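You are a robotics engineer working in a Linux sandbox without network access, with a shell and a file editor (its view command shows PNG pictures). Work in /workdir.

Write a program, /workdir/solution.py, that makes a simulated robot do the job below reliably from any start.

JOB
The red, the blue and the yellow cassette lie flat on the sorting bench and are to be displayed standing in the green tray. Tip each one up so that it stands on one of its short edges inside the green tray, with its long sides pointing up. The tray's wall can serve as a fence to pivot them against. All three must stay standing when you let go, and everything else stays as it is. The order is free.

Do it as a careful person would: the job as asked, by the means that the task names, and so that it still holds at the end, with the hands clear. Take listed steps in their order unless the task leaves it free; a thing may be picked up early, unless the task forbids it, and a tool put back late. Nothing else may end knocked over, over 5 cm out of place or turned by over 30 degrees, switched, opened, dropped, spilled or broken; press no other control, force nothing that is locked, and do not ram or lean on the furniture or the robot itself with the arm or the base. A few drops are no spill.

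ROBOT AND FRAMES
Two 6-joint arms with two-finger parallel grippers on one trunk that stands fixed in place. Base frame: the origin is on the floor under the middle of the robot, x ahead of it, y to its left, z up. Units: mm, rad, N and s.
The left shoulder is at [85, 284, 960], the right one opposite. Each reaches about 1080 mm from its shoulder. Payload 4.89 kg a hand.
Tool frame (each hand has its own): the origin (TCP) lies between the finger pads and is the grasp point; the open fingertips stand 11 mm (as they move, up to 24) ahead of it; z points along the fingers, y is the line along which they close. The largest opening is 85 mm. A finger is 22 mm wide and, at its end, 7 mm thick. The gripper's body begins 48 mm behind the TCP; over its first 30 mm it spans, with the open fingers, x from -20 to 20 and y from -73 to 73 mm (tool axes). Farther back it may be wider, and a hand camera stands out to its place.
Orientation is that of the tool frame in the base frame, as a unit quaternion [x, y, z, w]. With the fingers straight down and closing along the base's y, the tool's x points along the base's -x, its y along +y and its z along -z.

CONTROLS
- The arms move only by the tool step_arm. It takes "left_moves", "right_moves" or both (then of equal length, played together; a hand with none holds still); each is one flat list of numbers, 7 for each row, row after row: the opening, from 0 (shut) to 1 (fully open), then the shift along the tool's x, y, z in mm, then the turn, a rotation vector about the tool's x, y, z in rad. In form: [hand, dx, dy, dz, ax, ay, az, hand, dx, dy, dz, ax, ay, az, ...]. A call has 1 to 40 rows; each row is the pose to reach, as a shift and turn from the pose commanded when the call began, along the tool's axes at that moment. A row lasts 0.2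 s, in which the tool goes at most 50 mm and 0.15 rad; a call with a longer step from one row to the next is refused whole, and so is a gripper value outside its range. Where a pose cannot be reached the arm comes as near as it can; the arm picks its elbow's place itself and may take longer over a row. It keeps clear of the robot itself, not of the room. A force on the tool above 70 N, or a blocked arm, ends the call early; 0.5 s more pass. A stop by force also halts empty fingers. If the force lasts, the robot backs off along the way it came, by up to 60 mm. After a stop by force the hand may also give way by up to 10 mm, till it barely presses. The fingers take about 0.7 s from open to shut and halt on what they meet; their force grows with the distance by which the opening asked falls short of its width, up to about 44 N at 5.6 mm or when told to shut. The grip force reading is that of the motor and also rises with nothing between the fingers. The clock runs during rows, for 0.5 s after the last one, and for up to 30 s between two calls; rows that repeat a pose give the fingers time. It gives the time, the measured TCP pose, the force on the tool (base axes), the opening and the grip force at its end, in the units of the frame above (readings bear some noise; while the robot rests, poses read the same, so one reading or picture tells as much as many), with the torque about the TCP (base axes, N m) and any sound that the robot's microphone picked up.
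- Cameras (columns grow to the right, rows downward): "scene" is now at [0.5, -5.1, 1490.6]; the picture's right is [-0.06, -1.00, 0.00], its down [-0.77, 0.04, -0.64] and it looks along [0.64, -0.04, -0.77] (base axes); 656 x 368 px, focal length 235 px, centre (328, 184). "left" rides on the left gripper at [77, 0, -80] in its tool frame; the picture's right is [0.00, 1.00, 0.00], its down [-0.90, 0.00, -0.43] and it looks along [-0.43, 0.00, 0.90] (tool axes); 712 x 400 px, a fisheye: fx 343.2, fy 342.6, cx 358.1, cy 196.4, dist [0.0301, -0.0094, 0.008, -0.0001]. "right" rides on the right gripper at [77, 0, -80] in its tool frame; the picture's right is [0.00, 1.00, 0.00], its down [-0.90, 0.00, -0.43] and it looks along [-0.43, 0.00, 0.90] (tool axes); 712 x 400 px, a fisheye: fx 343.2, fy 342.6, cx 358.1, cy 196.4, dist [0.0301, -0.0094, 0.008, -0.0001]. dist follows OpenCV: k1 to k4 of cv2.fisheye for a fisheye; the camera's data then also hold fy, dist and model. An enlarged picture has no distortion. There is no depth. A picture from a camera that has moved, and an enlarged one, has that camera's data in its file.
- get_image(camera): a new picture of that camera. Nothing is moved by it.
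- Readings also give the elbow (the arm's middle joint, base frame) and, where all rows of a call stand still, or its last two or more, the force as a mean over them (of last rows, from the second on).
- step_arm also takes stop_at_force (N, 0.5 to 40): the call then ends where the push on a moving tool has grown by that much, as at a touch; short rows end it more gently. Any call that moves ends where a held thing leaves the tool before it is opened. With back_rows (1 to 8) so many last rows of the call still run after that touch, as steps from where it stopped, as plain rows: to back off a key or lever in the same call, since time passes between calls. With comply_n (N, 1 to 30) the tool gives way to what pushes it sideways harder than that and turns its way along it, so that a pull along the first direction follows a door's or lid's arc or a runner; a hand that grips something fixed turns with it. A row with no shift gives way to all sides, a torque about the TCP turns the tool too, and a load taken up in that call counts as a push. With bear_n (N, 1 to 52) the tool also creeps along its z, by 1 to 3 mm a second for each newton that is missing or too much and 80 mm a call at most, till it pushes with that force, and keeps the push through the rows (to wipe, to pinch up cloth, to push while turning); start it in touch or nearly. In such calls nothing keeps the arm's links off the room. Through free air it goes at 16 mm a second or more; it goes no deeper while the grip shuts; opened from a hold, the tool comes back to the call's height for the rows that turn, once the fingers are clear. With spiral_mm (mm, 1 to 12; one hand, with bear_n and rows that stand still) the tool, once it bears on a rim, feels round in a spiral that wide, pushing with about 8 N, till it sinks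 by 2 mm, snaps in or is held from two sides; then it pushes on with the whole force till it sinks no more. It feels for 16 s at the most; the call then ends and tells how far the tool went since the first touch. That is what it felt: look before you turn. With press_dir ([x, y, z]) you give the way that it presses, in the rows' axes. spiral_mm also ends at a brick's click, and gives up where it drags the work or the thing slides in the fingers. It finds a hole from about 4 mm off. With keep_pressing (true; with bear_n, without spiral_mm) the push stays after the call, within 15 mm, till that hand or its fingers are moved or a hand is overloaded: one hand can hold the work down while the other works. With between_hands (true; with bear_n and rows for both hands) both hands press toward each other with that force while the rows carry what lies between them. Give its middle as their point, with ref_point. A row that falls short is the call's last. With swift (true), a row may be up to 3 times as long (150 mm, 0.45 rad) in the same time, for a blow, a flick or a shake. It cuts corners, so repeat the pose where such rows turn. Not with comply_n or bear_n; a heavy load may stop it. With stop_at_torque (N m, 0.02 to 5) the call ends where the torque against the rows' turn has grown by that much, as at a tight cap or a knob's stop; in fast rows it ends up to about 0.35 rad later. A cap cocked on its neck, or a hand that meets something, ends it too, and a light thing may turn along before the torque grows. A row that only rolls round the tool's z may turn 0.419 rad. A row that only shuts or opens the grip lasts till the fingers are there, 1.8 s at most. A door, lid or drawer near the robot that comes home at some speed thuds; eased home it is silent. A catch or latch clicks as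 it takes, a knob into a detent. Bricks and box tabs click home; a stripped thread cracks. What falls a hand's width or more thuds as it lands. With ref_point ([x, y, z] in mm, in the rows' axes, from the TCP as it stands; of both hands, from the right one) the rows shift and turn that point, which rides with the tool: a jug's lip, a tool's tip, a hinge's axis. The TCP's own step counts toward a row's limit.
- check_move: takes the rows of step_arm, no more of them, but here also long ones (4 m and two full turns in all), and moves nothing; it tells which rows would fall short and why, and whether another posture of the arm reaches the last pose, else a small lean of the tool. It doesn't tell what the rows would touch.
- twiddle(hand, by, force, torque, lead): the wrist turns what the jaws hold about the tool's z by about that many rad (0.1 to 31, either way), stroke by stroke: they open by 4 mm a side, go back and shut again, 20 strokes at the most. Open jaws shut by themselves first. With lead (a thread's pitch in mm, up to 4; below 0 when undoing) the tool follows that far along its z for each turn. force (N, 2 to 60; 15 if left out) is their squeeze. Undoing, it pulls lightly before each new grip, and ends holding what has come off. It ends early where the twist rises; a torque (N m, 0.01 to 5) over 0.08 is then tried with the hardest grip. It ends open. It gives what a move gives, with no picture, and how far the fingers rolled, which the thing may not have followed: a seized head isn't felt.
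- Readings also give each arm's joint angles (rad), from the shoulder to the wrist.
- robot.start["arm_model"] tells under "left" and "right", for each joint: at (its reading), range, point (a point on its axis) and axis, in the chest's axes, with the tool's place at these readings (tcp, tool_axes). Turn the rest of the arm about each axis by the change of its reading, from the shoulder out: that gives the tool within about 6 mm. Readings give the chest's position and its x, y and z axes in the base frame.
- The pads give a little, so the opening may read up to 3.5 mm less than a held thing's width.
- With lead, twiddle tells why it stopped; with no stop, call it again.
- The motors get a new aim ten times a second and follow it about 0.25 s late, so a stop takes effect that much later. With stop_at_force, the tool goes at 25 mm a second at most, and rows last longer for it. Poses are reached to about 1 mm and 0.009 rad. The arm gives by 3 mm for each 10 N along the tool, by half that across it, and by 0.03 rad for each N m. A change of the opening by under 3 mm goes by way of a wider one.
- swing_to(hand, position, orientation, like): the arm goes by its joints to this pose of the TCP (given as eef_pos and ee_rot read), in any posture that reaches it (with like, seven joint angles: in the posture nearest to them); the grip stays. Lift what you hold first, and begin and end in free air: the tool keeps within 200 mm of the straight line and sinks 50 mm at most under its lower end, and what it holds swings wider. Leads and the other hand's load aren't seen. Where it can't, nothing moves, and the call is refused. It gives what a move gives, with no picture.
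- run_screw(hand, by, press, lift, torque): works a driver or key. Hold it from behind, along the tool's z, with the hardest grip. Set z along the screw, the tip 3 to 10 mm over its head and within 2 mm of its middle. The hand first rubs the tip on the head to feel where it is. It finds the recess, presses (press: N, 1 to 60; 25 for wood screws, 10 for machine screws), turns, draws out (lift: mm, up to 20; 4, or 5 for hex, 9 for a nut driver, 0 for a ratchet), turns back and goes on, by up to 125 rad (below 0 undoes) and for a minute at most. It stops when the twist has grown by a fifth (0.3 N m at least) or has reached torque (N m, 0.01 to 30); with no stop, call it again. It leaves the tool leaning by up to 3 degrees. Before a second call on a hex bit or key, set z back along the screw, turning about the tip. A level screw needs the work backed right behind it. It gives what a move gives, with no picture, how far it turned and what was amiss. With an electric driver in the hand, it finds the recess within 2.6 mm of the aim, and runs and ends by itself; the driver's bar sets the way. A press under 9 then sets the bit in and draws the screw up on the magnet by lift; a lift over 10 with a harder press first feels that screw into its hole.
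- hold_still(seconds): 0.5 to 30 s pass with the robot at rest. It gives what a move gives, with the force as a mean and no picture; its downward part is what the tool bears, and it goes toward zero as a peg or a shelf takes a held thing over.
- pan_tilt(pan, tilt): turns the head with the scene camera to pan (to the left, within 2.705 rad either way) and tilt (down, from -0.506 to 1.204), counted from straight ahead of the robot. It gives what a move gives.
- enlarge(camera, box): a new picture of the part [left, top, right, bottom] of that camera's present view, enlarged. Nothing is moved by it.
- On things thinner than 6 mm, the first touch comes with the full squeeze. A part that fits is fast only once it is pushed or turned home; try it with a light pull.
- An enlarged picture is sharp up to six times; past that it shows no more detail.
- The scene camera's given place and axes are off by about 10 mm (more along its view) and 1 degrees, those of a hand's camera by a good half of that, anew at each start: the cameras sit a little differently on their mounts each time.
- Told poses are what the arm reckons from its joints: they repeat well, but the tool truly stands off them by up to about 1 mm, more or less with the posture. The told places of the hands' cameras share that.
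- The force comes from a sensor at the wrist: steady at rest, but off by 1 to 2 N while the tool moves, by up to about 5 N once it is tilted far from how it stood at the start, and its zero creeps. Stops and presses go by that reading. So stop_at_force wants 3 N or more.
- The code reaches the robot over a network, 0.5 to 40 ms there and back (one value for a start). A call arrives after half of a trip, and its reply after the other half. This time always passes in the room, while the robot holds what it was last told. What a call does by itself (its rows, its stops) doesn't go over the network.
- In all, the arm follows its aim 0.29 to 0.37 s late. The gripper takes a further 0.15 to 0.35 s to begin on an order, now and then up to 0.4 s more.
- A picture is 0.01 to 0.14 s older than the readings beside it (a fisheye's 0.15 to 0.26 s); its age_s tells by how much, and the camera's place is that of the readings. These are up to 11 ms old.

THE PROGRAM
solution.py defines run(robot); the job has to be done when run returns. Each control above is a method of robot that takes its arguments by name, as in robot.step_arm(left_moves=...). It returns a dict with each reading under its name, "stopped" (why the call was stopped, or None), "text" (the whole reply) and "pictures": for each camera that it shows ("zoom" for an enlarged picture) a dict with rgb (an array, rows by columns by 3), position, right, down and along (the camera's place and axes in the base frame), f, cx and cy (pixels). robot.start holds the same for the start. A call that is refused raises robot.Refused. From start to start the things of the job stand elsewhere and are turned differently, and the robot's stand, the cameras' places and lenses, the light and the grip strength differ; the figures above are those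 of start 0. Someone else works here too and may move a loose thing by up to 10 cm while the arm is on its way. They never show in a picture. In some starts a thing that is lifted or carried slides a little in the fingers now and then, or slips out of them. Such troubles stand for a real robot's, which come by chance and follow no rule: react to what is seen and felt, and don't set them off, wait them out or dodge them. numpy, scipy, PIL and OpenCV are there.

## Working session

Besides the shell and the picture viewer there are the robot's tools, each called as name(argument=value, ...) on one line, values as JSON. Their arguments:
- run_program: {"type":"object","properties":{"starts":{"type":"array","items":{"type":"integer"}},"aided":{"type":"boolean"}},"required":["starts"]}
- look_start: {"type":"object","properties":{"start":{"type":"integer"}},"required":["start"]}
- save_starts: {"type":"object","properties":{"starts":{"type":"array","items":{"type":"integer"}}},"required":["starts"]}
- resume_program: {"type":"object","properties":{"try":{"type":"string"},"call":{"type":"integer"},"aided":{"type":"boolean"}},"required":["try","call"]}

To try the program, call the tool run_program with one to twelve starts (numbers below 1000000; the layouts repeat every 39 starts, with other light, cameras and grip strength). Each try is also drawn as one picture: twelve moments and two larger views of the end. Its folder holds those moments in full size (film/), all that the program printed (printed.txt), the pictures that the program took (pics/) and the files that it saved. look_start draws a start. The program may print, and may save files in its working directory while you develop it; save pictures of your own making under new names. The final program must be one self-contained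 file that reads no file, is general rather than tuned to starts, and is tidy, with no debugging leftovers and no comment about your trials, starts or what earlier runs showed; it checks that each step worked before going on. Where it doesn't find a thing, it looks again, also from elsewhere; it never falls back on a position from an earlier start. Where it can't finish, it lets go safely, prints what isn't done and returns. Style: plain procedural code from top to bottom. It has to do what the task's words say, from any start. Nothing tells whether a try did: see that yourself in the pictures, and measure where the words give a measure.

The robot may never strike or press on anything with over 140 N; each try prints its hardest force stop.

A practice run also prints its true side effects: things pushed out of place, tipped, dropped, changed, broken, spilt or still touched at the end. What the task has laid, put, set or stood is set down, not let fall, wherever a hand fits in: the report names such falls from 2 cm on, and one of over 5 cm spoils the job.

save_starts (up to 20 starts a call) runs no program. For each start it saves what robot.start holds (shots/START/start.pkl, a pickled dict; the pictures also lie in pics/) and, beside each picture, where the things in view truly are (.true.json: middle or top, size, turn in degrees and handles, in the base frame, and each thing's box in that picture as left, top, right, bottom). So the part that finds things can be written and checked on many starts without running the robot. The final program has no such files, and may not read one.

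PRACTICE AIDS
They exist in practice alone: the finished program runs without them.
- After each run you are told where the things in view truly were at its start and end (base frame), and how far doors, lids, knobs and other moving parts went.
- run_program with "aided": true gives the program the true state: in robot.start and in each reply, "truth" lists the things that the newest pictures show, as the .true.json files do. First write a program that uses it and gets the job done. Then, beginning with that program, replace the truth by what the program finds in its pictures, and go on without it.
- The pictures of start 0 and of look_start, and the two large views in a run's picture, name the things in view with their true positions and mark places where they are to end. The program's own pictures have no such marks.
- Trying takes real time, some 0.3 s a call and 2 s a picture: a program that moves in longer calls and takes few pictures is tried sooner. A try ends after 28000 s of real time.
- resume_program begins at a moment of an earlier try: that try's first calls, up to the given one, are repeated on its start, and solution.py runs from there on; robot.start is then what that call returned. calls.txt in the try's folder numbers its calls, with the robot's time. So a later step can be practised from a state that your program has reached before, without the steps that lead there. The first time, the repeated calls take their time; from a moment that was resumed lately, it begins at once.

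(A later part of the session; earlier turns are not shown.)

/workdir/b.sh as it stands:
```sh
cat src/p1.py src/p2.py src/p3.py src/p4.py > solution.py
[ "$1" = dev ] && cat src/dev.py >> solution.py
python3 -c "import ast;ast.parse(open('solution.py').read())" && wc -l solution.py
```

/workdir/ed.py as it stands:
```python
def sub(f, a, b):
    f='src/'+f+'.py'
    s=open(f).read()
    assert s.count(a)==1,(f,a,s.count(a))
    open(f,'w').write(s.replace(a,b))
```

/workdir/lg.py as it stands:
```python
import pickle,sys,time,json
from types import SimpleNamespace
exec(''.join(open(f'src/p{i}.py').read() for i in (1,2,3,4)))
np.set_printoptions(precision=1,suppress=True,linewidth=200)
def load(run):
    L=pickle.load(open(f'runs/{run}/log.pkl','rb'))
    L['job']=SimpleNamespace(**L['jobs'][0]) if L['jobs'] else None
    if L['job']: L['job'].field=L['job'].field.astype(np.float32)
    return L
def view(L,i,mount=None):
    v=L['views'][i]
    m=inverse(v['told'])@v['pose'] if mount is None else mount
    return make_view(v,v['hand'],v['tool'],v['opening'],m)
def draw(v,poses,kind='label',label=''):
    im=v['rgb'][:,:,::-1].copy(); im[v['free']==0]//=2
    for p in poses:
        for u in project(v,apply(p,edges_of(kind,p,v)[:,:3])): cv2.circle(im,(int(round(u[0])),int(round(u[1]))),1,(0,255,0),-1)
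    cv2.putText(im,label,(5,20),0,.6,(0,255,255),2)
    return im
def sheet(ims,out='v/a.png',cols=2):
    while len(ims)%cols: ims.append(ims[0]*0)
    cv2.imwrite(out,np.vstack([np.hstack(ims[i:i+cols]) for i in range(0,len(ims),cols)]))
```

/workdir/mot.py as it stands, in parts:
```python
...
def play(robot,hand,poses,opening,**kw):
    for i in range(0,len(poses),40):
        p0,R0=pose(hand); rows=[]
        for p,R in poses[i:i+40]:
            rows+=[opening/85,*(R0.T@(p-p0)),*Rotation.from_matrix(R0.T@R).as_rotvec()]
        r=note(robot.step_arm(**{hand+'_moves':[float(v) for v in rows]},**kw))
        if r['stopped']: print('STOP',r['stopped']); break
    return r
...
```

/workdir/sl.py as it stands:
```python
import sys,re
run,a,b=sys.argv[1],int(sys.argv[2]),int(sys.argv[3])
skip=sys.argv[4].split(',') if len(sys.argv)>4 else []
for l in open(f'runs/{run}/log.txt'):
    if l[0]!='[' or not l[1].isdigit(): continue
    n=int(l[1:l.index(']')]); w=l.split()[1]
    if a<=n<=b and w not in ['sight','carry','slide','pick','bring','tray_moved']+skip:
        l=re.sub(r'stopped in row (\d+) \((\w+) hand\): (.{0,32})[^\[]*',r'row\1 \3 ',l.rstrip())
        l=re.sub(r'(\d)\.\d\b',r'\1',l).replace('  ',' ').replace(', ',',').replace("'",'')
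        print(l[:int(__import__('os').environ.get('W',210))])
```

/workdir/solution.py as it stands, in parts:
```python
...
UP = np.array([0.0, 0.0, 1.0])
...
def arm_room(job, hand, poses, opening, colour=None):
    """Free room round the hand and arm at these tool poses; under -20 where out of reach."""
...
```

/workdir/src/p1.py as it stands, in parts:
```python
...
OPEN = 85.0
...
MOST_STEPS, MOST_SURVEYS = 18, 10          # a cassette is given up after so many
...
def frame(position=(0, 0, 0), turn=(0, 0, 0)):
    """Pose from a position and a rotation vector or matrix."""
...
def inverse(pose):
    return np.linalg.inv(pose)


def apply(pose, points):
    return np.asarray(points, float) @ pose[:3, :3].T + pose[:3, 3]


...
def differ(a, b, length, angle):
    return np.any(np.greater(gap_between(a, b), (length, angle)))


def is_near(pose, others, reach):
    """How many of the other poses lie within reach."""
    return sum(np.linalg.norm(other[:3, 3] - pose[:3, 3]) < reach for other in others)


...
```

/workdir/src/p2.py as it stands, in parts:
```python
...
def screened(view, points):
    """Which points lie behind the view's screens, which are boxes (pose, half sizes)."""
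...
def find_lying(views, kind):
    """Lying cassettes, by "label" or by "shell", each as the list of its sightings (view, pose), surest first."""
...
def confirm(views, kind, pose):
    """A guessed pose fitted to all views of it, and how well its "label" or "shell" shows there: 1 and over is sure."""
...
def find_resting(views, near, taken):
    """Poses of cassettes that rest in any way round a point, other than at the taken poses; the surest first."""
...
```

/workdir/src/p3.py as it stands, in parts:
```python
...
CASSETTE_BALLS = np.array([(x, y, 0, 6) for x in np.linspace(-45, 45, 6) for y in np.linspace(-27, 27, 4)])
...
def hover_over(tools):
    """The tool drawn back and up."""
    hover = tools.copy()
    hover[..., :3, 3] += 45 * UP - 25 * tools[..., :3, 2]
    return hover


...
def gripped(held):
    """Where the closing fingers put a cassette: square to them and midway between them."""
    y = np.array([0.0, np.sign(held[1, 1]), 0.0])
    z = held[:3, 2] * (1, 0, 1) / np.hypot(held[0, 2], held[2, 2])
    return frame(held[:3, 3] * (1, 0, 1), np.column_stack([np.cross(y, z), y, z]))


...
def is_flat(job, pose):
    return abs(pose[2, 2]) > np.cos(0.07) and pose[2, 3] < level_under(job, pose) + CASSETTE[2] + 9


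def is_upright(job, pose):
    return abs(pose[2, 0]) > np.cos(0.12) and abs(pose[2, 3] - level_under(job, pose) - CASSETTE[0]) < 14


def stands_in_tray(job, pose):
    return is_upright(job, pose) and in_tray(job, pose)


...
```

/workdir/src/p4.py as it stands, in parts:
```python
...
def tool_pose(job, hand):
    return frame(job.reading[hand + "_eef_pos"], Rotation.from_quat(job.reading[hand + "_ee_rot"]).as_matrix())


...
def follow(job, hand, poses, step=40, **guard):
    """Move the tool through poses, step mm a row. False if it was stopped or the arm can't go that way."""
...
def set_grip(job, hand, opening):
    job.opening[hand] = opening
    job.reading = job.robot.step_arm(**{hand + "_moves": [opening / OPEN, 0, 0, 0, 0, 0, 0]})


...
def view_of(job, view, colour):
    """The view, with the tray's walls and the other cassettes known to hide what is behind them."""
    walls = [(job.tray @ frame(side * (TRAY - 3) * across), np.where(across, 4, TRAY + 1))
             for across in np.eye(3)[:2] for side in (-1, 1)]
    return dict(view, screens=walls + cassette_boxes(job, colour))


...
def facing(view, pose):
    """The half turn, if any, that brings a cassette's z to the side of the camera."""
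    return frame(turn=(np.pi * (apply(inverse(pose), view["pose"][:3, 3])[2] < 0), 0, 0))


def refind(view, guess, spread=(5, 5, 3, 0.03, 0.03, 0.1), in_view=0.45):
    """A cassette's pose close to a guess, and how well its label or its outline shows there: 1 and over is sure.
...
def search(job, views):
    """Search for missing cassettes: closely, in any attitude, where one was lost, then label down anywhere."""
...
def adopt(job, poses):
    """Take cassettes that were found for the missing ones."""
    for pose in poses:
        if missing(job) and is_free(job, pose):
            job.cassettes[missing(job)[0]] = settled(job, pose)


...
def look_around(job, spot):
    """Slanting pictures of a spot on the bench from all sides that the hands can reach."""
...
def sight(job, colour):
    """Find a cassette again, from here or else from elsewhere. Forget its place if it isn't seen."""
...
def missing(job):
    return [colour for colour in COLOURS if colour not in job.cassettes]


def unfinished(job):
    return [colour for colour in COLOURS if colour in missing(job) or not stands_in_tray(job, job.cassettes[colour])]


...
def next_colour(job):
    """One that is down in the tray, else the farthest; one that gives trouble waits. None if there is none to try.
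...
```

```bash
cd /workdir && cp -r src src_old3 && python3 - <<'E'
from ed import sub
sub('p4','''    job.cassettes = {colour: pose for colour, pose in job.cassettes.items() if stands_in_tray(job, pose)}
''','''    job.cassettes = {colour: pose for colour, pose in job.cassettes.items() if is_upright(job, pose)}
''')
sub('p4','''    """Search for missing cassettes: closely, in any attitude, where one was lost, then label down anywhere."""
    for lost in job.lost_at[::-1][:3]:
        if missing(job):
            views = [view_of(job, view, None) for view in views + look_around(job, lost[:2, 3])]
            adopt(job, find_resting(views, lost[:2, 3], job.cassettes.values()))
    if missing(job):
        views = [view_of(job, view, None) for view in views]
        fits = [confirm(views, "shell", group[0][1]) for group in find_lying(views, "shell")]
        adopt(job, [pose for pose, surety in fits if surety >= 1])
''','''    """Search for missing cassettes: in any attitude where one was lost and in the tray, then label down anywhere."""
    for place in [*job.lost_at[::-1][:3], job.tray]:
        if missing(job):
            views = [view_of(job, view, None) for view in views + look_around(job, place[:2, 3])]
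            adopt(job, find_resting(views, place[:2, 3], job.cassettes.values()))
    if missing(job):
        views = [view_of(job, view, None) for view in views]
        fits = [confirm(views, "shell", group[0][1]) for group in find_lying(views, "shell")]
        adopt(job, [pose for pose, surety in fits if surety >= 1 and is_flat(job, pose)])
''')
sub('p4','''        job.fallen.discard(colour)
        set_grip(job, hand, OPEN)
        follow(job, hand, [hover_over(tool_pose(job, hand))], 8)
        sight(job, colour)
    else:
        job.fallen.add(colour)
''','''        job.set_down_at.append(job.cassettes[colour])
        set_grip(job, hand, OPEN)
        follow(job, hand, [hover_over(tool_pose(job, hand))], 8)
        sight(job, colour)
    else:
''')
sub('p4','''    job.lost_at.append(job.cassettes.pop(colour))
''','''    job.lost_at.append(job.cassettes.pop(colour))
    job.surveys_due = 2
''')
sub('p4','''        job.fallen.discard(colour)
        return
''','''        job.set_down_at.append(pose)
        return
''')
sub('p4','''    wanted = {*unfinished(job), *job.fallen}
    colours = [colour for colour in job.cassettes if colour in wanted and job.steps[colour] < MOST_STEPS]
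''','''    colours = [colour for colour, pose in job.cassettes.items() if job.steps[colour] < MOST_STEPS
               and not (stands_in_tray(job, pose) and is_near(pose, job.set_down_at, 18))]
''')
sub('p4','''calibrated_on=0, surveys=0,''','''calibrated_on=0, surveys=0, surveys_due=2,''')
sub('p4','''lost_at=[], fallen=set())''','''lost_at=[], set_down_at=[])''')
sub('p4','''    job.surveys += 1
''','''    job.surveys += 1
    job.surveys_due -= 1
''')
sub('p4','''        if missing(job) and job.surveys < MOST_SURVEYS:
''','''        if missing(job) and job.surveys < MOST_SURVEYS and (job.surveys_due > 0 or not next_colour(job)):
''')
E
grep -n "fallen" src/*.py; W=250 python3 sl.py 022_start15 0 130 stop | cut -c1-220 | head -40;  W=250 python3 sl.py 022_start15 520 720 stop | cut -c1-220 | head -40
```

```text
[0] survey from view 0
[84] survey {blue: <741,-87,806 yaw117 xz0 zz1.00>,yellow: <954,37,806 yaw11 xz0 zz1.00>,red: <777,411,806 yaw-160 xz0 zz1.00>} <756,134,825 yaw172 xz0 zz1.00> [array([ 3,-3,9]),array([-0,-4,8])]
[84]  truth {(778,410,806): 0,(744,-89,806): 0,(956,37,806): 0}
[84] plan_grasp yellow -> (left,<933,33,822 yaw11 xz25 zz-0.91>,17)
[93] look #26 left <923,32,890 yaw11 xz25 zz-0.90> 85 [(c,[778,410,806],-159,0),(c,[744,-89,806],118,0),(c,[956,37,806],11,0),(t,[758,133,825],172,0)]
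[93] find_near  yellow -> <957,37,806 yaw11 xz-1 zz1.00>
[93] approach left yellow <933,33,822 yaw11 xz25 zz-0.91> -> <935,33,822 yaw11 xz25 zz-0.91>
[103] plan_grasp yellow -> (left,<944,34,822 yaw11 xz25 zz-0.91>,13)
[106] look #27 left <933,33,889 yaw10 xz24 zz-0.91> 85 [(c,[778,410,806],-159,0),(c,[744,-89,806],118,0),(c,[1046,19,806],10,0),(t,[758,133,825],172,0)]
[106] find_near  yellow -> <1047,18,805 yaw9 xz-0 zz1.00>
[106] approach left yellow <944,34,822 yaw11 xz25 zz-0.91> -> None
[106] plan_grasp yellow -> (left,<1010,12,821 yaw9 xz50 zz-0.64>,-13)
[106] plan_slide yellow -> (right,20,arr(9,4,4),<997,-6,806 yaw9 xz0 zz1.00>)
[115] look #28 right <1010,-1,899 yaw40 xz44 zz-0.71> 20 [(c,[778,410,806],-159,0),(c,[744,-89,806],118,0),(c,[1046,19,806],10,0),(t,[758,133,825],172,0)]
[115] find_near  yellow -> <1046,19,805 yaw9 xz-0 zz1.00>
[115] approach right yellow <1025,10,837 yaw39 xz45 zz-0.71> -> <1024,11,837 yaw39 xz45 zz-0.71>
[126] look #29 right <962,-26,900 yaw39 xz45 zz-0.71> 20 [(c,[778,410,806],-159,0),(c,[744,-89,806],118,0),(c,[998,-7,806],9,0),(t,[758,133,825],172,0)]
[126] find_near  yellow -> <998,-6,805 yaw9 xz-1 zz1.00>
[126] plan_grasp yellow -> (left,<969,-11,821 yaw9 xz45 zz-0.71>,15)
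[537] ring views 128 134 [705 159]
[537] find_resting (,,,,,) arr(2,) -> (<690,124,832 yaw-8 xz-29 zz0.87>)
[537] survey {yellow: <813,162,854 yaw134 xz-90 zz0.00>,red: <751,99,854 yaw141 xz-90 zz0.00>,blue: <690,124,832 yaw-8 xz-29 zz0.87>} <757,134,825 yaw172 xz0 zz1.00> [array([ 3,-3,9]),array([-0,-4,8])]
[537]  truth {(751,99,854): 90,(692,123,834): 151,(814,161,854): 90}
[537] plan_grasp blue -> (right,<681,125,856 yaw-8 xz15 zz-0.96>,16)
[542] look #134 right <674,126,925 yaw-8 xz15 zz-0.96> 85 [(c,[751,99,854],-130,90),(c,[692,123,834],-8,151),(c,[814,161,854],50,90),(t,[758,133,825],172,0)]
[542] find_near  blue -> <689,122,835 yaw-8 xz-27 zz0.89>
[542] approach right blue <681,125,856 yaw-8 xz15 zz-0.96> -> <679,123,858 yaw-7 xz17 zz-0.95>
[554] look #135 right <689,161,943 yaw172 xz-45 zz-0.70> 64 [(c,[751,99,854],8,90),(c,[708,158,916],-58,89),(c,[814,161,854],-162,90),(t,[758,133,825],172,0)]
[554] held_pose  blue <2,0,25 yaw0 xz44 zz-0.71> -> <8,0,33 yaw0 xz45 zz-0.70>
[559] look #136 right <688,162,881 yaw172 xz-44 zz-0.71> 64 [(c,[751,99,854],106,90),(c,[706,159,854],-110,90),(c,[814,161,854],-74,90),(t,[758,133,825],172,0)]
[559] held_pose  blue <8,0,33 yaw0 xz45 zz-0.70> -> <-8,0,21 yaw0 xz38 zz-0.78>
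[564] look #137 right <683,163,879 yaw172 xz-51 zz-0.62> 64 [(c,[751,99,854],116,90),(c,[704,160,855],-13,83),(c,[814,161,854],-64,90),(t,[758,133,825],172,0)]
[564] held_pose  blue <-8,0,21 yaw0 xz38 zz-0.78> -> <-8,0,21 yaw0 xz38 zz-0.78>
[564] set_down blue right <8,0,33 yaw0 xz45 zz-0.70> <706,159,854 yaw174 xz-90 zz0.00> -> True
[568] look #138 right <664,166,939 yaw172 xz-51 zz-0.63> 84 [(c,[751,99,854],113,90),(c,[697,162,834],-8,29),(c,[814,161,854],-67,90),(t,[758,133,825],172,0)]
[568] find_near  blue -> None
[571] look #139 right <560,160,1061 yaw-180 xz-34 zz-0.83> 84 [(c,[751,99,854],113,90),(c,[697,162,834],-8,29),(c,[814,161,854],-67,90),(t,[758,133,825],172,0)]
[571] find_near  blue -> None
[571] survey from view 140
[656] look #166 right <914,-647,1070 yaw1 xz37 zz-0.79> 84 [(c,[751,99,854],113,90),(c,[697,162,834],-8,29),(c,[814,161,854],-67,90)]
[656] find_near  yellow -> None
[661] look #167 right <670,163,1042 yaw-180 xz-34 zz-0.82> 84 [(c,[751,99,854],113,90),(c,[697,162,834],-8,29),(c,[814,161,854],-67,90),(t,[758,133,825],172,0)]
[661] find_near  yellow -> <814,163,851 yaw105 xz-89 zz-0.00>
[662] look #168 right <670,163,1042 yaw-180 xz-34 zz-0.82> 84 [(c,[751,99,854],113,90),(c,[697,162,834],-8,29),(c,[814,161,854],-67,90),(t,[758,133,825],172,0)]
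[662] find_near  red -> <752,99,849 yaw140 xz-89 zz0.01>
[686] ring views 169 175 [705. 160]
[686] find_resting (,,,,,) arr(2,) -> (<695,163,833 yaw-8 xz-29 zz0.87>,<695,163,833 yaw-8 xz-29 zz0.87>,<695,163,833 yaw-8 xz-29 zz0.87>)
[686] survey {yellow: <814,163,854 yaw105 xz-90 zz-0.00>,red: <752,99,854 yaw140 xz-90 zz0.00>,blue: <695,163,833 yaw-8 xz-29 zz0.87>} <756,134,825 yaw172 xz0 zz1.00> [array([ 3,-3,9]),array([-0,-4,8])]
[686]  truth {(751,99,854): 90,(697,162,834): 29,(814,161,854): 90}
[686] plan_grasp blue -> (right,<685,164,857 yaw-9 xz15 zz-0.96>,17)
[691] look #175 right <679,165,926 yaw-9 xz15 zz-0.96> 84 [(c,[751,99,854],113,90),(c,[697,162,834],-8,29),(c,[814,161,854],-67,90),(t,[758,133,825],172,0)]
[691] find_near  blue -> <696,161,832 yaw-8 xz-30 zz0.87>
[691] approach right blue <685,164,857 yaw-9 xz15 zz-0.96> -> <686,163,855 yaw-8 xz15 zz-0.97>
[703] look #176 right <690,162,944 yaw173 xz-45 zz-0.71> 64 [(c,[751,99,854],-11,90),(c,[704,160,924],-148,89),(c,[814,161,854],170,90),(t,[758,133,825],172,0)]
[703] held_pose  blue <3,-0,25 yaw0 xz44 zz-0.71> -> <7,0,26 yaw0 xz45 zz-0.70>
[708] look #177 right <692,161,875 yaw172 xz-44 zz-0.71> 64 [(c,[751,99,854],113,90),(c,[707,159,854],-178,89),(c,[814,161,854],-67,90),(t,[758,133,825],172,0)]
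[708] held_pose  blue <7,0,26 yaw0 xz45 zz-0.70> -> <7,0,26 yaw0 xz45 zz-0.70>
[708] set_down blue right <7,0,26 yaw0 xz45 zz-0.70> <705,159,854 yaw175 xz-90 zz0.00> -> True
[712] look #178 right <675,164,937 yaw172 xz-44 zz-0.72> 85 [(c,[751,99,854],96,90),(c,[705,160,854],174,90),(c,[814,161,854],-84,90),(t,[758,133,825],172,0)]
```

```bash
cd /workdir && cat > t35.py <<'E'
from sv import *
L=load('022_start15')
job=SimpleNamespace(**L['jobs'][3]); job.field=job.field.astype(np.float32)
print({c:p[:3,3] for c,p in job.cassettes.items()})
ims=[]
held0=None
for i in (135,136,137,176,177):
    v=view(L,i)
    if i in (135,176):
        best=None
        for M in (np.diag([1,1,1,1.]),):
            held=frame((6,0,30),(0,-np.radians(45),0))
    vv=view_of(job,v,'blue')
    res=[]
    for along,pivot in itertools.product((0,10,-10,20,-20),np.radians((0,12,-12,24,-24))):
        guess=v['tool']@frame(turn=(0,pivot,0))@held@frame((along,0,0))
        pose,s=refind(vv,guess,(6,2,3,0.02,0.08,0.03),0.7)
        p=inverse(v['tool'])@pose
        res.append((round(s,2),along,round(np.degrees(pivot)),p[:3,3].round(1).tolist(),round(np.degrees(np.arcsin(p[2,0])),1),bool(differ(p,gripped(p),6,0.15)),pose))
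    print(i); 
    print('  first',res[0][:-1])
    for r in sorted(res,key=lambda r:-r[0])[:4]: print('  ',r[:-1])
    b=max(res,key=lambda r:r[0])
    ims.append(draw(v,[b[-1]@facing(v,b[-1])],'shell',str(i)))
    ims.append(v['rgb'][:,:,::-1].copy())
sheet(ims[:6])
E
python3 t35.py
```

```text
{'yellow': array([813.7, 162.7, 854. ]), 'red': array([751.8,  99.5, 854. ]), 'blue': array([690.5, 124. , 832.6])}
135
  first (np.float64(1.28), 0, 0, [7.9, 1.2, 33.7], np.float64(45.2), False)
   (np.float64(1.28), 0, 0, [7.9, 1.2, 33.7], np.float64(45.2), False)
   (np.float64(1.28), -10, 12, [7.7, 1.3, 33.7], np.float64(44.7), False)
   (np.float64(1.26), 0, 12, [7.8, 1.3, 33.7], np.float64(45.0), False)
   (np.float64(1.26), 10, -12, [8.5, 1.3, 33.4], np.float64(46.6), False)
136
  first (np.float64(0.0), 0, 0, [4.1, 1.0, 30.0], np.float64(44.0), False)
   (np.float64(0.76), 10, -24, [-1.5, -2.0, 39.7], np.float64(68.6), False)
   (np.float64(0.5), 0, -24, [-5.5, -0.7, 28.4], np.float64(64.1), False)
   (np.float64(0.36), -20, 24, [-5.7, -2.3, 17.0], np.float64(22.6), False)
   (np.float64(0.29), -10, -24, [-8.4, -0.2, 19.4], np.float64(65.7), False)
137
  first (np.float64(0.0), 0, 0, [3.8, 1.3, 29.7], np.float64(45.7), False)
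   (np.float64(0.0), 0, 0, [3.8, 1.3, 29.7], np.float64(45.7), False)
   (np.float64(0.0), 0, 12, [12.5, -1.4, 27.4], np.float64(33.2), False)
   (np.float64(0.0), 0, -12, [2.6, 1.3, 27.0], np.float64(54.3), False)
   (np.float64(0.0), 0, 24, [17.4, -2.2, 25.8], np.float64(21.2), False)
176
  first (np.float64(1.64), 0, 0, [7.2, 1.1, 26.0], np.float64(45.8), False)
   (np.float64(1.65), -10, 12, [7.1, 1.1, 25.9], np.float64(45.5), False)
   (np.float64(1.64), 0, 0, [7.2, 1.1, 26.0], np.float64(45.8), False)
   (np.float64(1.64), 10, -12, [7.2, 1.1, 26.0], np.float64(45.8), False)
   (np.float64(1.49), 0, -12, [7.1, 1.1, 26.0], np.float64(45.7), False)
177
  first (np.float64(0.0), 0, 0, [7.0, 1.4, 24.8], np.float64(45.2), False)
   (np.float64(0.0), 0, 0, [7.0, 1.4, 24.8], np.float64(45.2), False)
   (np.float64(0.0), 0, 12, [10.0, 1.4, 26.6], np.float64(42.7), False)
   (np.float64(0.0), 0, -12, [6.0, 1.4, 25.1], np.float64(49.5), False)
   (np.float64(0.0), 0, 24, [11.5, 1.7, 22.0], np.float64(23.6), False)
```

View /workdir/v/a.png

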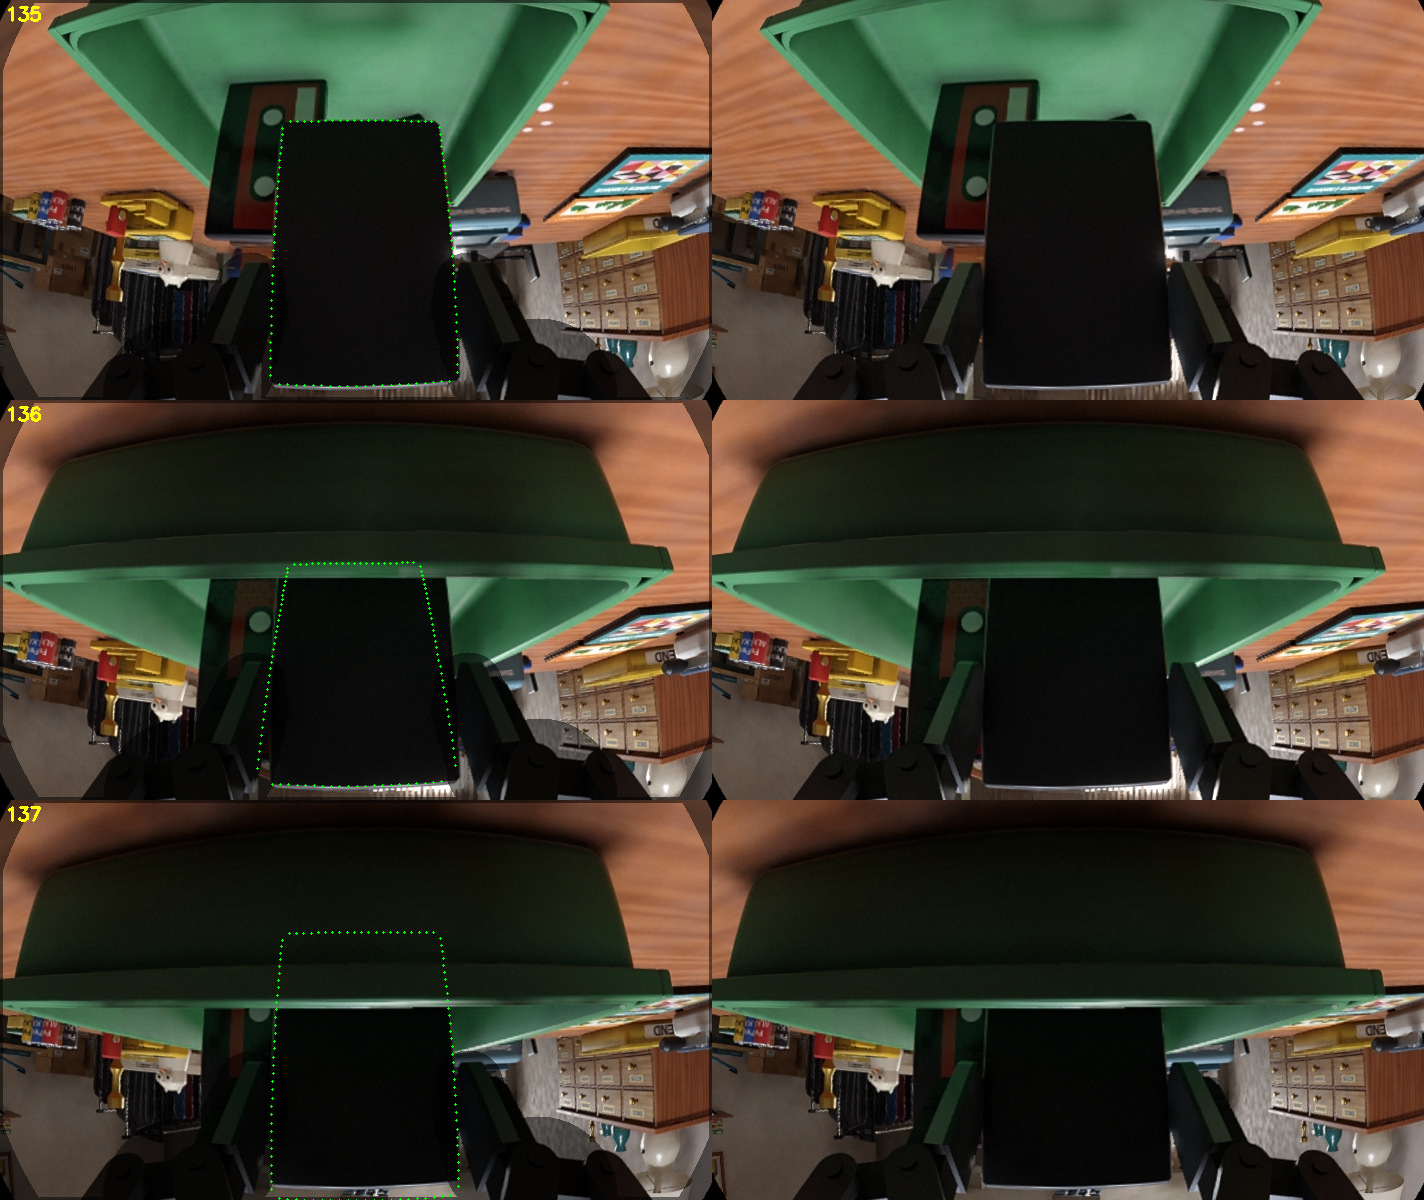

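```bash
cd /workdir && python3 - <<'E'
from ed import sub
sub('p4','''    view, fits = view_of(job, view, colour), [(held, 1)]
    for along, pivot in''','''    view, fits = view_of(job, view, colour), [(held, 1)]
    if screened(view, apply(view["tool"] @ held, CASSETTE_BALLS[:, :3])).mean() > 0.25:
        return held
    for along, pivot in''')
E
cat > t36.py <<'E'
from sv import *
import re,glob
# how much of the held cassette is screened at touch-down, over the logged runs
for d in sorted(glob.glob('runs/019*/log.txt')+glob.glob('runs/022*/log.txt')):
    run=d.split('/')[1]; txt=open(d).read().split('\n')
    try: L=load(run)
    except Exception as e: continue
    out=[]
    k=-1
    for i,l in enumerate(txt):
        if re.match(r'\[\d+\] survey \{',l): k+=1
        if ' held_pose ' in l:
            n=int(re.search(r'look #(\d+)',txt[i-1])[1]); v=L['views'][n]
            m=re.findall(r'<([-\d.]+),([-\d.]+),([-\d.]+) yaw([-\d]+) xz([-\d.]+) zz([-\d.]+)>',l)
            a,b=[np.array(x,float) for x in m]
            held=frame(a[:3],(0,-np.radians(a[4]),0)) if a[3]==0 and a[5]>0 else None
            if held is None:
                x=np.array([np.cos(np.radians(a[4]))*np.cos(np.radians(a[3])),0,np.sin(np.radians(a[4]))]); y=np.array([0,1.,0]); held=frame(a[:3],np.column_stack([x,y,np.cross(x,y)]))
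            job=SimpleNamespace(**L['jobs'][k]); job.cassettes={}
            vv=view_of(job,v,None)
            s=screened(vv,apply(v['tool']@held,CASSETTE_BALLS[:,:3])).mean()
            out.append(f"{s:.2f}"+('=' if (a==b).all() else f"({np.linalg.norm(a[:3]-b[:3]):.0f},{b[4]-a[4]:.0f})"))
    print(run,' '.join(out))
E
python3 t36.py
```

```text
019_start1 0.00(3,5) 0.00(3,-0) 0.00(5,1) 0.71= 0.00(8,-0) 0.33(19,-0)
019_start19 0.00(3,-7) 0.00(1,0) 0.00(5,1) 0.00(0,0) 0.00(7,2) 0.17(1,-1)
019_start22 0.00(4,8) 0.00(1,0) 0.00(2,2) 0.00(0,-0) 0.00(15,-2) 0.17(1,-1)
019_start25 0.00(10,0) 0.00(1,-0) 0.00(7,3) 0.00(1,1) 0.00(5,4) 0.33=
019_start26 0.00(2,2) 0.00(0,-1) 0.00(1,0) 0.00(0,1) 0.00(2,1) 0.50=
019_start30 0.00(5,-6) 0.00(2,-1) 0.00(4,1) 0.00(0,0) 0.00(4,2) 0.17(7,-4) 0.17(0,2)
019_start31 0.00(1,-0) 0.00(0,1) 0.00(2,1) 0.00(0,0) 0.00(2,2) 0.33(26,3) 0.00(1,-1)
019_start32 0.00(3,1) 0.00(0,1) 0.00(3,1) 0.00(1,-1) 0.00(2,1) 0.50=
019_start6 0.00(4,9) 0.00(1,1) 0.00(6,0) 0.00(1,0) 0.00(6,1) 0.17(0,0)
022_start15 0.00(1,2) 0.00(1,-1) 0.00(1,1) 0.00(0,-1) 0.00(10,1) 0.33(20,-7) 0.17= 0.00(4,1) 0.33=
022_start18 0.00(2,0) 0.00(1,-0) 0.00(2,-1) 0.00= 0.00(2,-1) 0.00(0,0) 0.00(2,-1) 0.00(0,0) 0.00(3,1) 0.00(1,-1) 0.00(0,-1) 0.00(0,-0)
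022_start28 0.00(0,-1) 0.00(0,0) 0.00(1,1) 0.00(0,-0) 0.00(1,1) 0.00(0,-0) 0.00(2,1) 1.00= 0.00(0,0) 0.33(19,4) 0.17(7,-0)
022_start29 0.00(1,1) 0.00(0,-1) 0.00(7,2) 0.00(1,0) 0.00(3,2) 0.21(5,-1)
022_start33 0.00(2,1) 0.00(1,-0) 0.00(3,-1) 0.00(6,-1) 0.00(6,-1) 0.33(26,2)
022_start9 0.00(3,-0) 0.00(0,0) 0.00(2,1) 0.00(1,0) 0.00(1,-0) 0.33(19,-1)
```

```bash
cd /workdir && grep -B1 "held_pose" runs/019_start30/log.txt | tail -9 | cut -c1-330; python3 - <<'E'
from ed import sub
sub('p4','''    if screened(view, apply(view["tool"] @ held, CASSETTE_BALLS[:, :3])).mean() > 0.25:
        return held
''','''    if screened(view, apply(view["tool"] @ held, CASSETTE_BALLS[:, :3] * 1.1)).any():
        return held
''')
sub('p4','''as before if the view doesn't show it there."""''','''as before unless the view shows all of it."""''')
E
awk 'length>120{print FILENAME": "FNR": "length}' src/p?.py
```

```text
--
[253] look #63 right <671.4,104.5,953.5 yaw-148 xz-44.3 zz-0.72> 63.9 [('c', [771.0, 81.0, 854.0], 32.0, 90), ('c', [777.0, 169.0, 854.0], -150.0, 90), ('c', [685.0, 113.0, 922.0], -99.0, 89), ('t', [751.0, 112.0, 825.0], -148.0, 0)]
[253] held_pose   yellow <8.4,0.0,31.7 yaw0 xz45.3 zz-0.70> -> <11.3,0.0,33.7 yaw0 xz47.1 zz-0.68>
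--
[258] look #64 right <673.6,104.5,892.5 yaw-148 xz-43.1 zz-0.73> 63.9 [('c', [771.0, 81.0, 854.0], 6.0, 90), ('c', [777.0, 169.0, 854.0], 6.0, 90), ('c', [686.0, 113.0, 854.0], -148.0, 88), ('t', [751.0, 112.0, 825.0], -148.0, 0)]
[258] held_pose   yellow <11.3,0.0,33.7 yaw0 xz47.1 zz-0.68> -> <15.7,0.0,38.7 yaw0 xz42.7 zz-0.74>
--
[263] look #65 right <670.0,102.5,891.2 yaw-148 xz-47.1 zz-0.68> 63.9 [('c', [771.0, 81.0, 854.0], 11.0, 90), ('c', [777.0, 169.0, 854.0], 11.0, 90), ('c', [685.0, 112.0, 854.0], 33.0, 92), ('t', [751.0, 112.0, 825.0], -148.0, 0)]
[263] held_pose   yellow <15.7,0.0,38.7 yaw0 xz42.7 zz-0.74> -> <15.9,0.0,38.3 yaw0 xz44.8 zz-0.71>
src/p2.py: 154: 123
src/p2.py: 251: 123
src/p3.py: 369: 121
src/p3.py: 444: 121
src/p4.py: 222: 121
src/p4.py: 344: 122
```

```bash
cd /workdir && python3 - <<'E'
from ed import sub
sub('p2','''    """The tray's pose on the bench, and the share of its rim that shows there. The rim may seem a little off in height."""''',
'''    """The tray's pose on the bench, and the share of its rim that shows there. The rim's height has some play."""''')
sub('p2','''    """Poses round a point in which a cassette might lie, lean or stand, by "label" and by "shell"; the likeliest first."""''',
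'''    """Poses round a point in which a cassette might lie, lean or stand, by "label" and by "shell", best first."""''')
sub('p2','''GRID_CELL



def relief''','''GRID_CELL


def relief''')
sub('p3','''    ways[..., :3, :3] = (Rotation.from_rotvec(moves.reshape(-1, 3) * UP).as_matrix() @ pose[:3, :3]).reshape(-1, 9, 3, 3)
''','''    spins = Rotation.from_rotvec(moves.reshape(-1, 3) * UP).as_matrix().reshape(len(moves), -1, 3, 3)
    ways[..., :3, :3] = spins @ pose[:3, :3]
''')
sub('p3','''            room = np.minimum(arm_room(job, hand, np.array([*strokes, sunk, hover_over(presses)]), 0, colour).min(0), 22)
''','''            room = arm_room(job, hand, np.array([*strokes, sunk, hover_over(presses)]), 0, colour).min(0).clip(max=22)
''')
sub('p4','''    """Tool poses, well apart and the nearest first, that show a target; least is the sine of their angle to its face."""''',
'''    """Tool poses, well apart and the nearest first, that show a target's face at an angle whose sine is over least."""''')
sub('p4','''    """Tip a held cassette up and carry it over a free place in the tray. That place or None, and its pose in the hand."""''',
'''    """Tip a held cassette up and carry it over a free place. That place or None, and its pose in the hand."""''')
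sub('p4','''    """Lower a held cassette till it rests on the tray's floor, upright; it may shift in the fingers meanwhile."""''',
'''    """Lower a held cassette till it rests at its place, upright; it may shift in the fingers meanwhile."""''')
sub('p4','''    """Stand a held cassette in the tray, let go and see that it stays. Failing that, put it down where it is."""''',
'''    """Stand a held cassette, let go and see that it stays. Failing that, put it down where it is."""''')
sub('p1','''down in the tray. One that lies out of reach or hemmed in is first slid to a better place under
the fingertips. Units: mm, rad, N. Poses are 4 x 4 matrices in the base frame.
''','''down in the tray. One that lies out of reach or hemmed in is first slid to a better place under
the fingertips. One that has moved or fallen is searched for and taken up again.

Units: mm, rad, N. Poses are 4 x 4 matrices in the base frame.
''')
E
awk 'length>120{print FILENAME": "FNR": "length}' src/p?.py; sh b.sh; python3 -m pyflakes solution.py 2>&1 | head; python3 - <<'E'
import ast,re
s=open('/workdir/solution.py').read()
for n in ast.parse(s).body:
    if isinstance(n,ast.FunctionDef) and len(re.findall(r'\b'+n.name+r'\b',s))<2: print('unused',n.name)
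    if isinstance(n,ast.Assign):
        for t in ast.walk(n.targets[0]):
            if isinstance(t,ast.Name) and len(re.findall(r'\b'+t.id+r'\b',s))<2: print('unused',t.id)
E
sh b.sh dev
```

```text
1458 solution.py
python3.13: No module named pyflakes
unused run
1568 solution.py
```

run_program(starts=[73,74,75,77,39,41])

```text
start 73: the program ran to its end; ended at 263 s after 215 calls; force stops 0; side effects: none; picture: runs/023_start73/film.png
truly, at the start (base frame, mm): cassette middle [887.0, 237.0, 806.0], turned 43.0 degrees; sell tray top [799.0, 4.0, 804.0], turned 30.0 degrees; cassette middle [710.0, -344.0, 806.0], turned 138.0 degrees; cassette middle [1011.0, -3.0, 806.0], turned 93.0 degrees; tray middle [799.0, 4.0, 825.0], turned 30.0 degrees
truly, at the end (base frame, mm): cassette middle [816.0, -29.0, 854.0], turned -79.0 degrees; sell tray top [799.0, 4.0, 804.0], turned 30.0 degrees; cassette middle [733.0, 7.0, 854.0], turned 101.0 degrees; cassette middle [843.0, 70.0, 854.0], turned -79.0 degrees
truly, parts that move: hinged disc case lid turns from 0 (shut) to 120 (open) degrees: -0 at the start, -0 to -0 on the way, -0 at the end; disc cleaner lid turns from 0 (shut) to 100 (open) degrees: -0 at the start, -0 to -0 on the way, -0 at the end; disc cleaner crank turns from 0 (shut) to 360 (open) degrees: 0 at the start, 0 to 0 on the way, 0 at the end; cassette rewinder lid turns from 0 (shut) to 100 (open) degrees: -0 at the start, -0 to -0 on the way, -0 at the end; cassette rewinder crank turns from 0 (shut) to 360 (open) degrees: 0 at the start, 0 to 0 on the way, 0 at the end; battery tester contact slider slides from 0 (shut) to 13 (open) mm: 0 at the start, 0 to 0 on the way, 0 at the end; mantel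 clock winding key turns from 0 (shut) to 360 (open) degrees: 0 at the start, 0 to 0 on the way, 0 at the end; mantel clock second hand turns from 0 (shut) to 360 (open) degrees: 0 at the start, 0 to 0 on the way, 0 at the end
survey3 slide-y pick-y set NOPICK-r slide-r pick-r set pick-b noheld set

start 74: the program ran to its end; ended at 360 s after 321 calls; force stops 0; side effects: none; picture: runs/023_start74/film.png
truly, at the start (base frame, mm): cassette middle [791.0, 479.0, 806.0], turned 12.0 degrees; sell tray top [789.0, 59.0, 804.0], turned -87.0 degrees; cassette middle [718.0, -367.0, 806.0], turned -24.0 degrees; cassette middle [987.0, -94.0, 806.0], turned 30.0 degrees; hinged disc case lid middle [934.0, 430.0, 809.0], turned to -0.0 degrees (shut 0.0, open 120.0); hinged disc case middle [935.0, 430.0, 804.0], turned -90.0 degrees; tray middle [789.0, 59.0, 825.0], turned -87.0 degrees; cassette rewinder lid middle [977.0, 170.0, 879.0], turned to -0.0 degrees (shut 0.0, open 100.0); battery tester contact slider middle [937.0, -275.0, 837.0], slid to 0.0 (shut 0.0, open 13.0); cassette rewinder middle [980.0, 170.0, 837.0], turned -90.0 degrees; battery middle [900.0, -390.0, 825.0], turned -33.0 degrees; battery tester middle [960.0, -240.0, 825.0], turned -90.0 degrees; battery middle [900.0, -426.0, 825.0], turned -56.0 degrees
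truly, at the end (base frame, mm): cassette middle [791.0, 22.0, 854.0], turned 98.0 degrees; sell tray top [789.0, 58.0, 804.0], turned -87.0 degrees; cassette middle [732.0, 92.0, 854.0], turned 103.0 degrees; cassette middle [839.0, 96.0, 854.0], turned -82.0 degrees
truly, parts that move: hinged disc case lid turns from 0 (shut) to 120 (open) degrees: -0 at the start, -0 to -0 on the way, -0 at the end; cassette rewinder lid turns from 0 (shut) to 100 (open) degrees: -0 at the start, -0 to -0 on the way, -0 at the end; battery tester contact slider slides from 0 (shut) to 13 (open) mm: 0 at the start, 0 to 0 on the way, 0 at the end; disc cleaner crank turns from 0 (shut) to 360 (open) degrees: 0 at the start, 0 to 0 on the way, 0 at the end; disc cleaner lid turns from 0 (shut) to 100 (open) degrees: -0 at the start, -0 to -0 on the way, -0 at the end; cassette rewinder crank turns from 0 (shut) to 360 (open) degrees: 0 at the start, 0 to 0 on the way, 0 at the end; mantel clock winding key turns from 0 (shut) to 360 (open) degrees: 0 at the start, 0 to 0 on the way, 0 at the end; music box lid turns from 0 (shut) to 100 (open) degrees: -0 at the start, -0 to -0 on the way, -0 at the end
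survey3 slide-y pick-y set pick-r DROP resting3 survey3 pick-r set pick-b noheld set

start 75: the program ran to its end; ended at 247 s after 208 calls; force stops 0; side effects: none; picture: runs/023_start75/film.png
truly, at the start (base frame, mm): cassette middle [646.0, 315.0, 806.0], turned 176.0 degrees; sell tray top [783.0, 13.0, 804.0], turned -179.0 degrees; cassette middle [820.0, -285.0, 806.0], turned -71.0 degrees; cassette middle [1047.0, -105.0, 806.0], turned -96.0 degrees; battery middle [900.0, -390.0, 825.0], turned -33.0 degrees; battery tester contact slider middle [937.0, -275.0, 837.0], slid to 0.0 (shut 0.0, open 13.0); tray middle [783.0, 13.0, 825.0], turned -179.0 degrees; battery middle [900.0, -426.0, 825.0], turned -56.0 degrees; battery middle [900.0, -462.0, 825.0], turned -47.0 degrees; battery middle [940.0, -390.0, 825.0], turned -71.0 degrees; battery tester middle [960.0, -240.0, 825.0], turned -90.0 degrees; battery middle [940.0, -426.0, 825.0], turned -59.0 degrees; battery middle [940.0, -462.0, 825.0], turned -23.0 degrees
truly, at the end (base frame, mm): cassette middle [727.0, 49.0, 854.0], turned 61.0 degrees; sell tray top [783.0, 13.0, 804.0], turned -179.0 degrees; cassette middle [782.0, -23.0, 854.0], turned 60.0 degrees; cassette middle [854.0, 33.0, 854.0], turned 60.0 degrees
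truly, parts that move: battery tester contact slider slides from 0 (shut) to 13 (open) mm: 0 at the start, 0 to 0 on the way, 0 at the end; hinged disc case lid turns from 0 (shut) to 120 (open) degrees: -0 at the start, -0 to -0 on the way, -0 at the end; disc cleaner crank turns from 0 (shut) to 360 (open) degrees: 0 at the start, 0 to 0 on the way, 0 at the end; disc cleaner lid turns from 0 (shut) to 100 (open) degrees: -0 at the start, -0 to -0 on the way, -0 at the end; cassette rewinder lid turns from 0 (shut) to 100 (open) degrees: -0 at the start, -0 to -0 on the way, -0 at the end; cassette rewinder crank turns from 0 (shut) to 360 (open) degrees: 0 at the start, 0 to 0 on the way, 0 at the end; music box lid turns from 0 (shut) to 100 (open) degrees: -0 at the start, -0 to -0 on the way, -0 at the end; music box crank turns from 0 (shut) to 360 (open) degrees: 0 at the start, 0 to 0 on the way, 0 at the end
survey3 slide-y pick-y set pick-b set NOPICK-r NOPICK-r pick-r noheld set

start 77: the program ran to its end; ended at 298 s after 281 calls; force stops 0; side effects: none; picture: runs/023_start77/film.png
truly, at the start (base frame, mm): cassette middle [708.0, 236.0, 806.0], turned 65.0 degrees; sell tray top [698.0, 54.0, 804.0], turned 179.0 degrees; cassette middle [705.0, -155.0, 806.0], turned 31.0 degrees; cassette middle [930.0, 10.0, 806.0], turned -156.0 degrees; tray middle [698.0, 54.0, 825.0], turned 179.0 degrees; battery tester contact slider middle [937.0, -275.0, 837.0], slid to 0.0 (shut 0.0, open 13.0); battery middle [900.0, -390.0, 825.0], turned -33.0 degrees; battery tester middle [960.0, -240.0, 825.0], turned -90.0 degrees; battery middle [900.0, -426.0, 825.0], turned -56.0 degrees; battery middle [940.0, -390.0, 825.0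], turned -71.0 degrees
truly, at the end (base frame, mm): cassette middle [697.0, 19.0, 854.0], turned 133.0 degrees; sell tray top [698.0, 54.0, 804.0], turned 179.0 degrees; cassette middle [643.0, 91.0, 854.0], turned -6.0 degrees; cassette middle [771.0, 90.0, 854.0], turned 133.0 degrees
truly, parts that move: battery tester contact slider slides from 0 (shut) to 13 (open) mm: 0 at the start, 0 to 0 on the way, 0 at the end; hinged disc case lid turns from 0 (shut) to 120 (open) degrees: -0 at the start, -0 to -0 on the way, -0 at the end; disc cleaner crank turns from 0 (shut) to 360 (open) degrees: 0 at the start, 0 to 0 on the way, 0 at the end; disc cleaner lid turns from 0 (shut) to 100 (open) degrees: -0 at the start, -0 to -0 on the way, -0 at the end; cassette rewinder lid turns from 0 (shut) to 100 (open) degrees: -0 at the start, -0 to -0 on the way, -0 at the end; cassette rewinder crank turns from 0 (shut) to 360 (open) degrees: 0 at the start, 0 to 0 on the way, 0 at the end; music box lid turns from 0 (shut) to 100 (open) degrees: -0 at the start, -0 to -0 on the way, -0 at the end; music box crank turns from 0 (shut) to 360 (open) degrees: 0 at the start, 0 to 0 on the way, 0 at the end
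survey3 pick-y set pick-r set pick-b DROP survey3 pick-b noheld set

start 39: the program ran to its end; ended at 215 s after 184 calls; force stops 0; side effects: none; picture: runs/023_start39/film.png
truly, at the start (base frame, mm): cassette middle [729.0, 489.0, 806.0], turned -68.0 degrees; sell tray top [701.0, 20.0, 804.0], turned -75.0 degrees; cassette middle [757.0, -252.0, 806.0], turned -153.0 degrees; cassette middle [903.0, 26.0, 806.0], turned -83.0 degrees; tray middle [701.0, 20.0, 825.0], turned -75.0 degrees
truly, at the end (base frame, mm): cassette middle [637.0, 42.0, 854.0], turned -148.0 degrees; sell tray top [701.0, 20.0, 804.0], turned -75.0 degrees; cassette middle [711.0, -13.0, 854.0], turned 50.0 degrees; cassette middle [745.0, 69.0, 854.0], turned 50.0 degrees
truly, parts that move: hinged disc case lid turns from 0 (shut) to 120 (open) degrees: -0 at the start, -0 to -0 on the way, -0 at the end; disc cleaner crank turns from 0 (shut) to 360 (open) degrees: 0 at the start, 0 to 0 on the way, 0 at the end; disc cleaner lid turns from 0 (shut) to 100 (open) degrees: -0 at the start, -0 to -0 on the way, -0 at the end; cassette rewinder lid turns from 0 (shut) to 100 (open) degrees: -0 at the start, -0 to -0 on the way, -0 at the end; cassette rewinder crank turns from 0 (shut) to 360 (open) degrees: 0 at the start, 0 to 0 on the way, 0 at the end; mantel clock winding key turns from 0 (shut) to 360 (open) degrees: 0 at the start, 0 to 0 on the way, 0 at the end; battery tester contact slider slides from 0 (shut) to 13 (open) mm: 0 at the start, 0 to 0 on the way, 0 at the end; music box lid turns from 0 (shut) to 100 (open) degrees: -0 at the start, -0 to -0 on the way, -0 at the end
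survey3 pick-y set NOPICK-b NOPICK-b pick-b set pick-r noheld set

start 41: the program ran to its end; ended at 219 s after 193 calls; force stops 0; side effects: none; picture: runs/023_start41/film.png
truly, at the start (base frame, mm): cassette middle [768.0, 247.0, 806.0], turned 143.0 degrees; sell tray top [740.0, -42.0, 804.0], turned 95.0 degrees; cassette middle [816.0, -424.0, 806.0], turned 104.0 degrees; cassette middle [955.0, -42.0, 806.0], turned 7.0 degrees; tray middle [740.0, -42.0, 825.0], turned 95.0 degrees; battery middle [900.0, -440.0, 825.0], turned -33.0 degrees; battery middle [900.0, -476.0, 825.0], turned -56.0 degrees
truly, at the end (base frame, mm): cassette middle [683.0, -11.0, 854.0], turned 65.0 degrees; sell tray top [740.0, -42.0, 804.0], turned 95.0 degrees; cassette middle [743.0, -78.0, 854.0], turned 64.0 degrees; cassette middle [809.0, 0.0, 854.0], turned -116.0 degrees
truly, parts that move: disc cleaner lid turns from 0 (shut) to 100 (open) degrees: -0 at the start, -0 to -0 on the way, -0 at the end; disc cleaner crank turns from 0 (shut) to 360 (open) degrees: 0 at the start, 0 to 0 on the way, 0 at the end; hinged disc case lid turns from 0 (shut) to 120 (open) degrees: -0 at the start, -0 to -0 on the way, -0 at the end; cassette rewinder lid turns from 0 (shut) to 100 (open) degrees: -0 at the start, -0 to -0 on the way, -0 at the end; cassette rewinder crank turns from 0 (shut) to 360 (open) degrees: 0 at the start, 0 to 0 on the way, 0 at the end; mantel clock winding key turns from 0 (shut) to 360 (open) degrees: 0 at the start, 0 to 0 on the way, 0 at the end; music box lid turns from 0 (shut) to 100 (open) degrees: -0 at the start, -0 to -0 on the way, -0 at the end; music box crank turns from 0 (shut) to 360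 (open) degrees: 0 at the start, 0 to 0 on the way, 0 at the end
survey3 pick-y set NOPICK-b pick-b set pick-r noheld set
```

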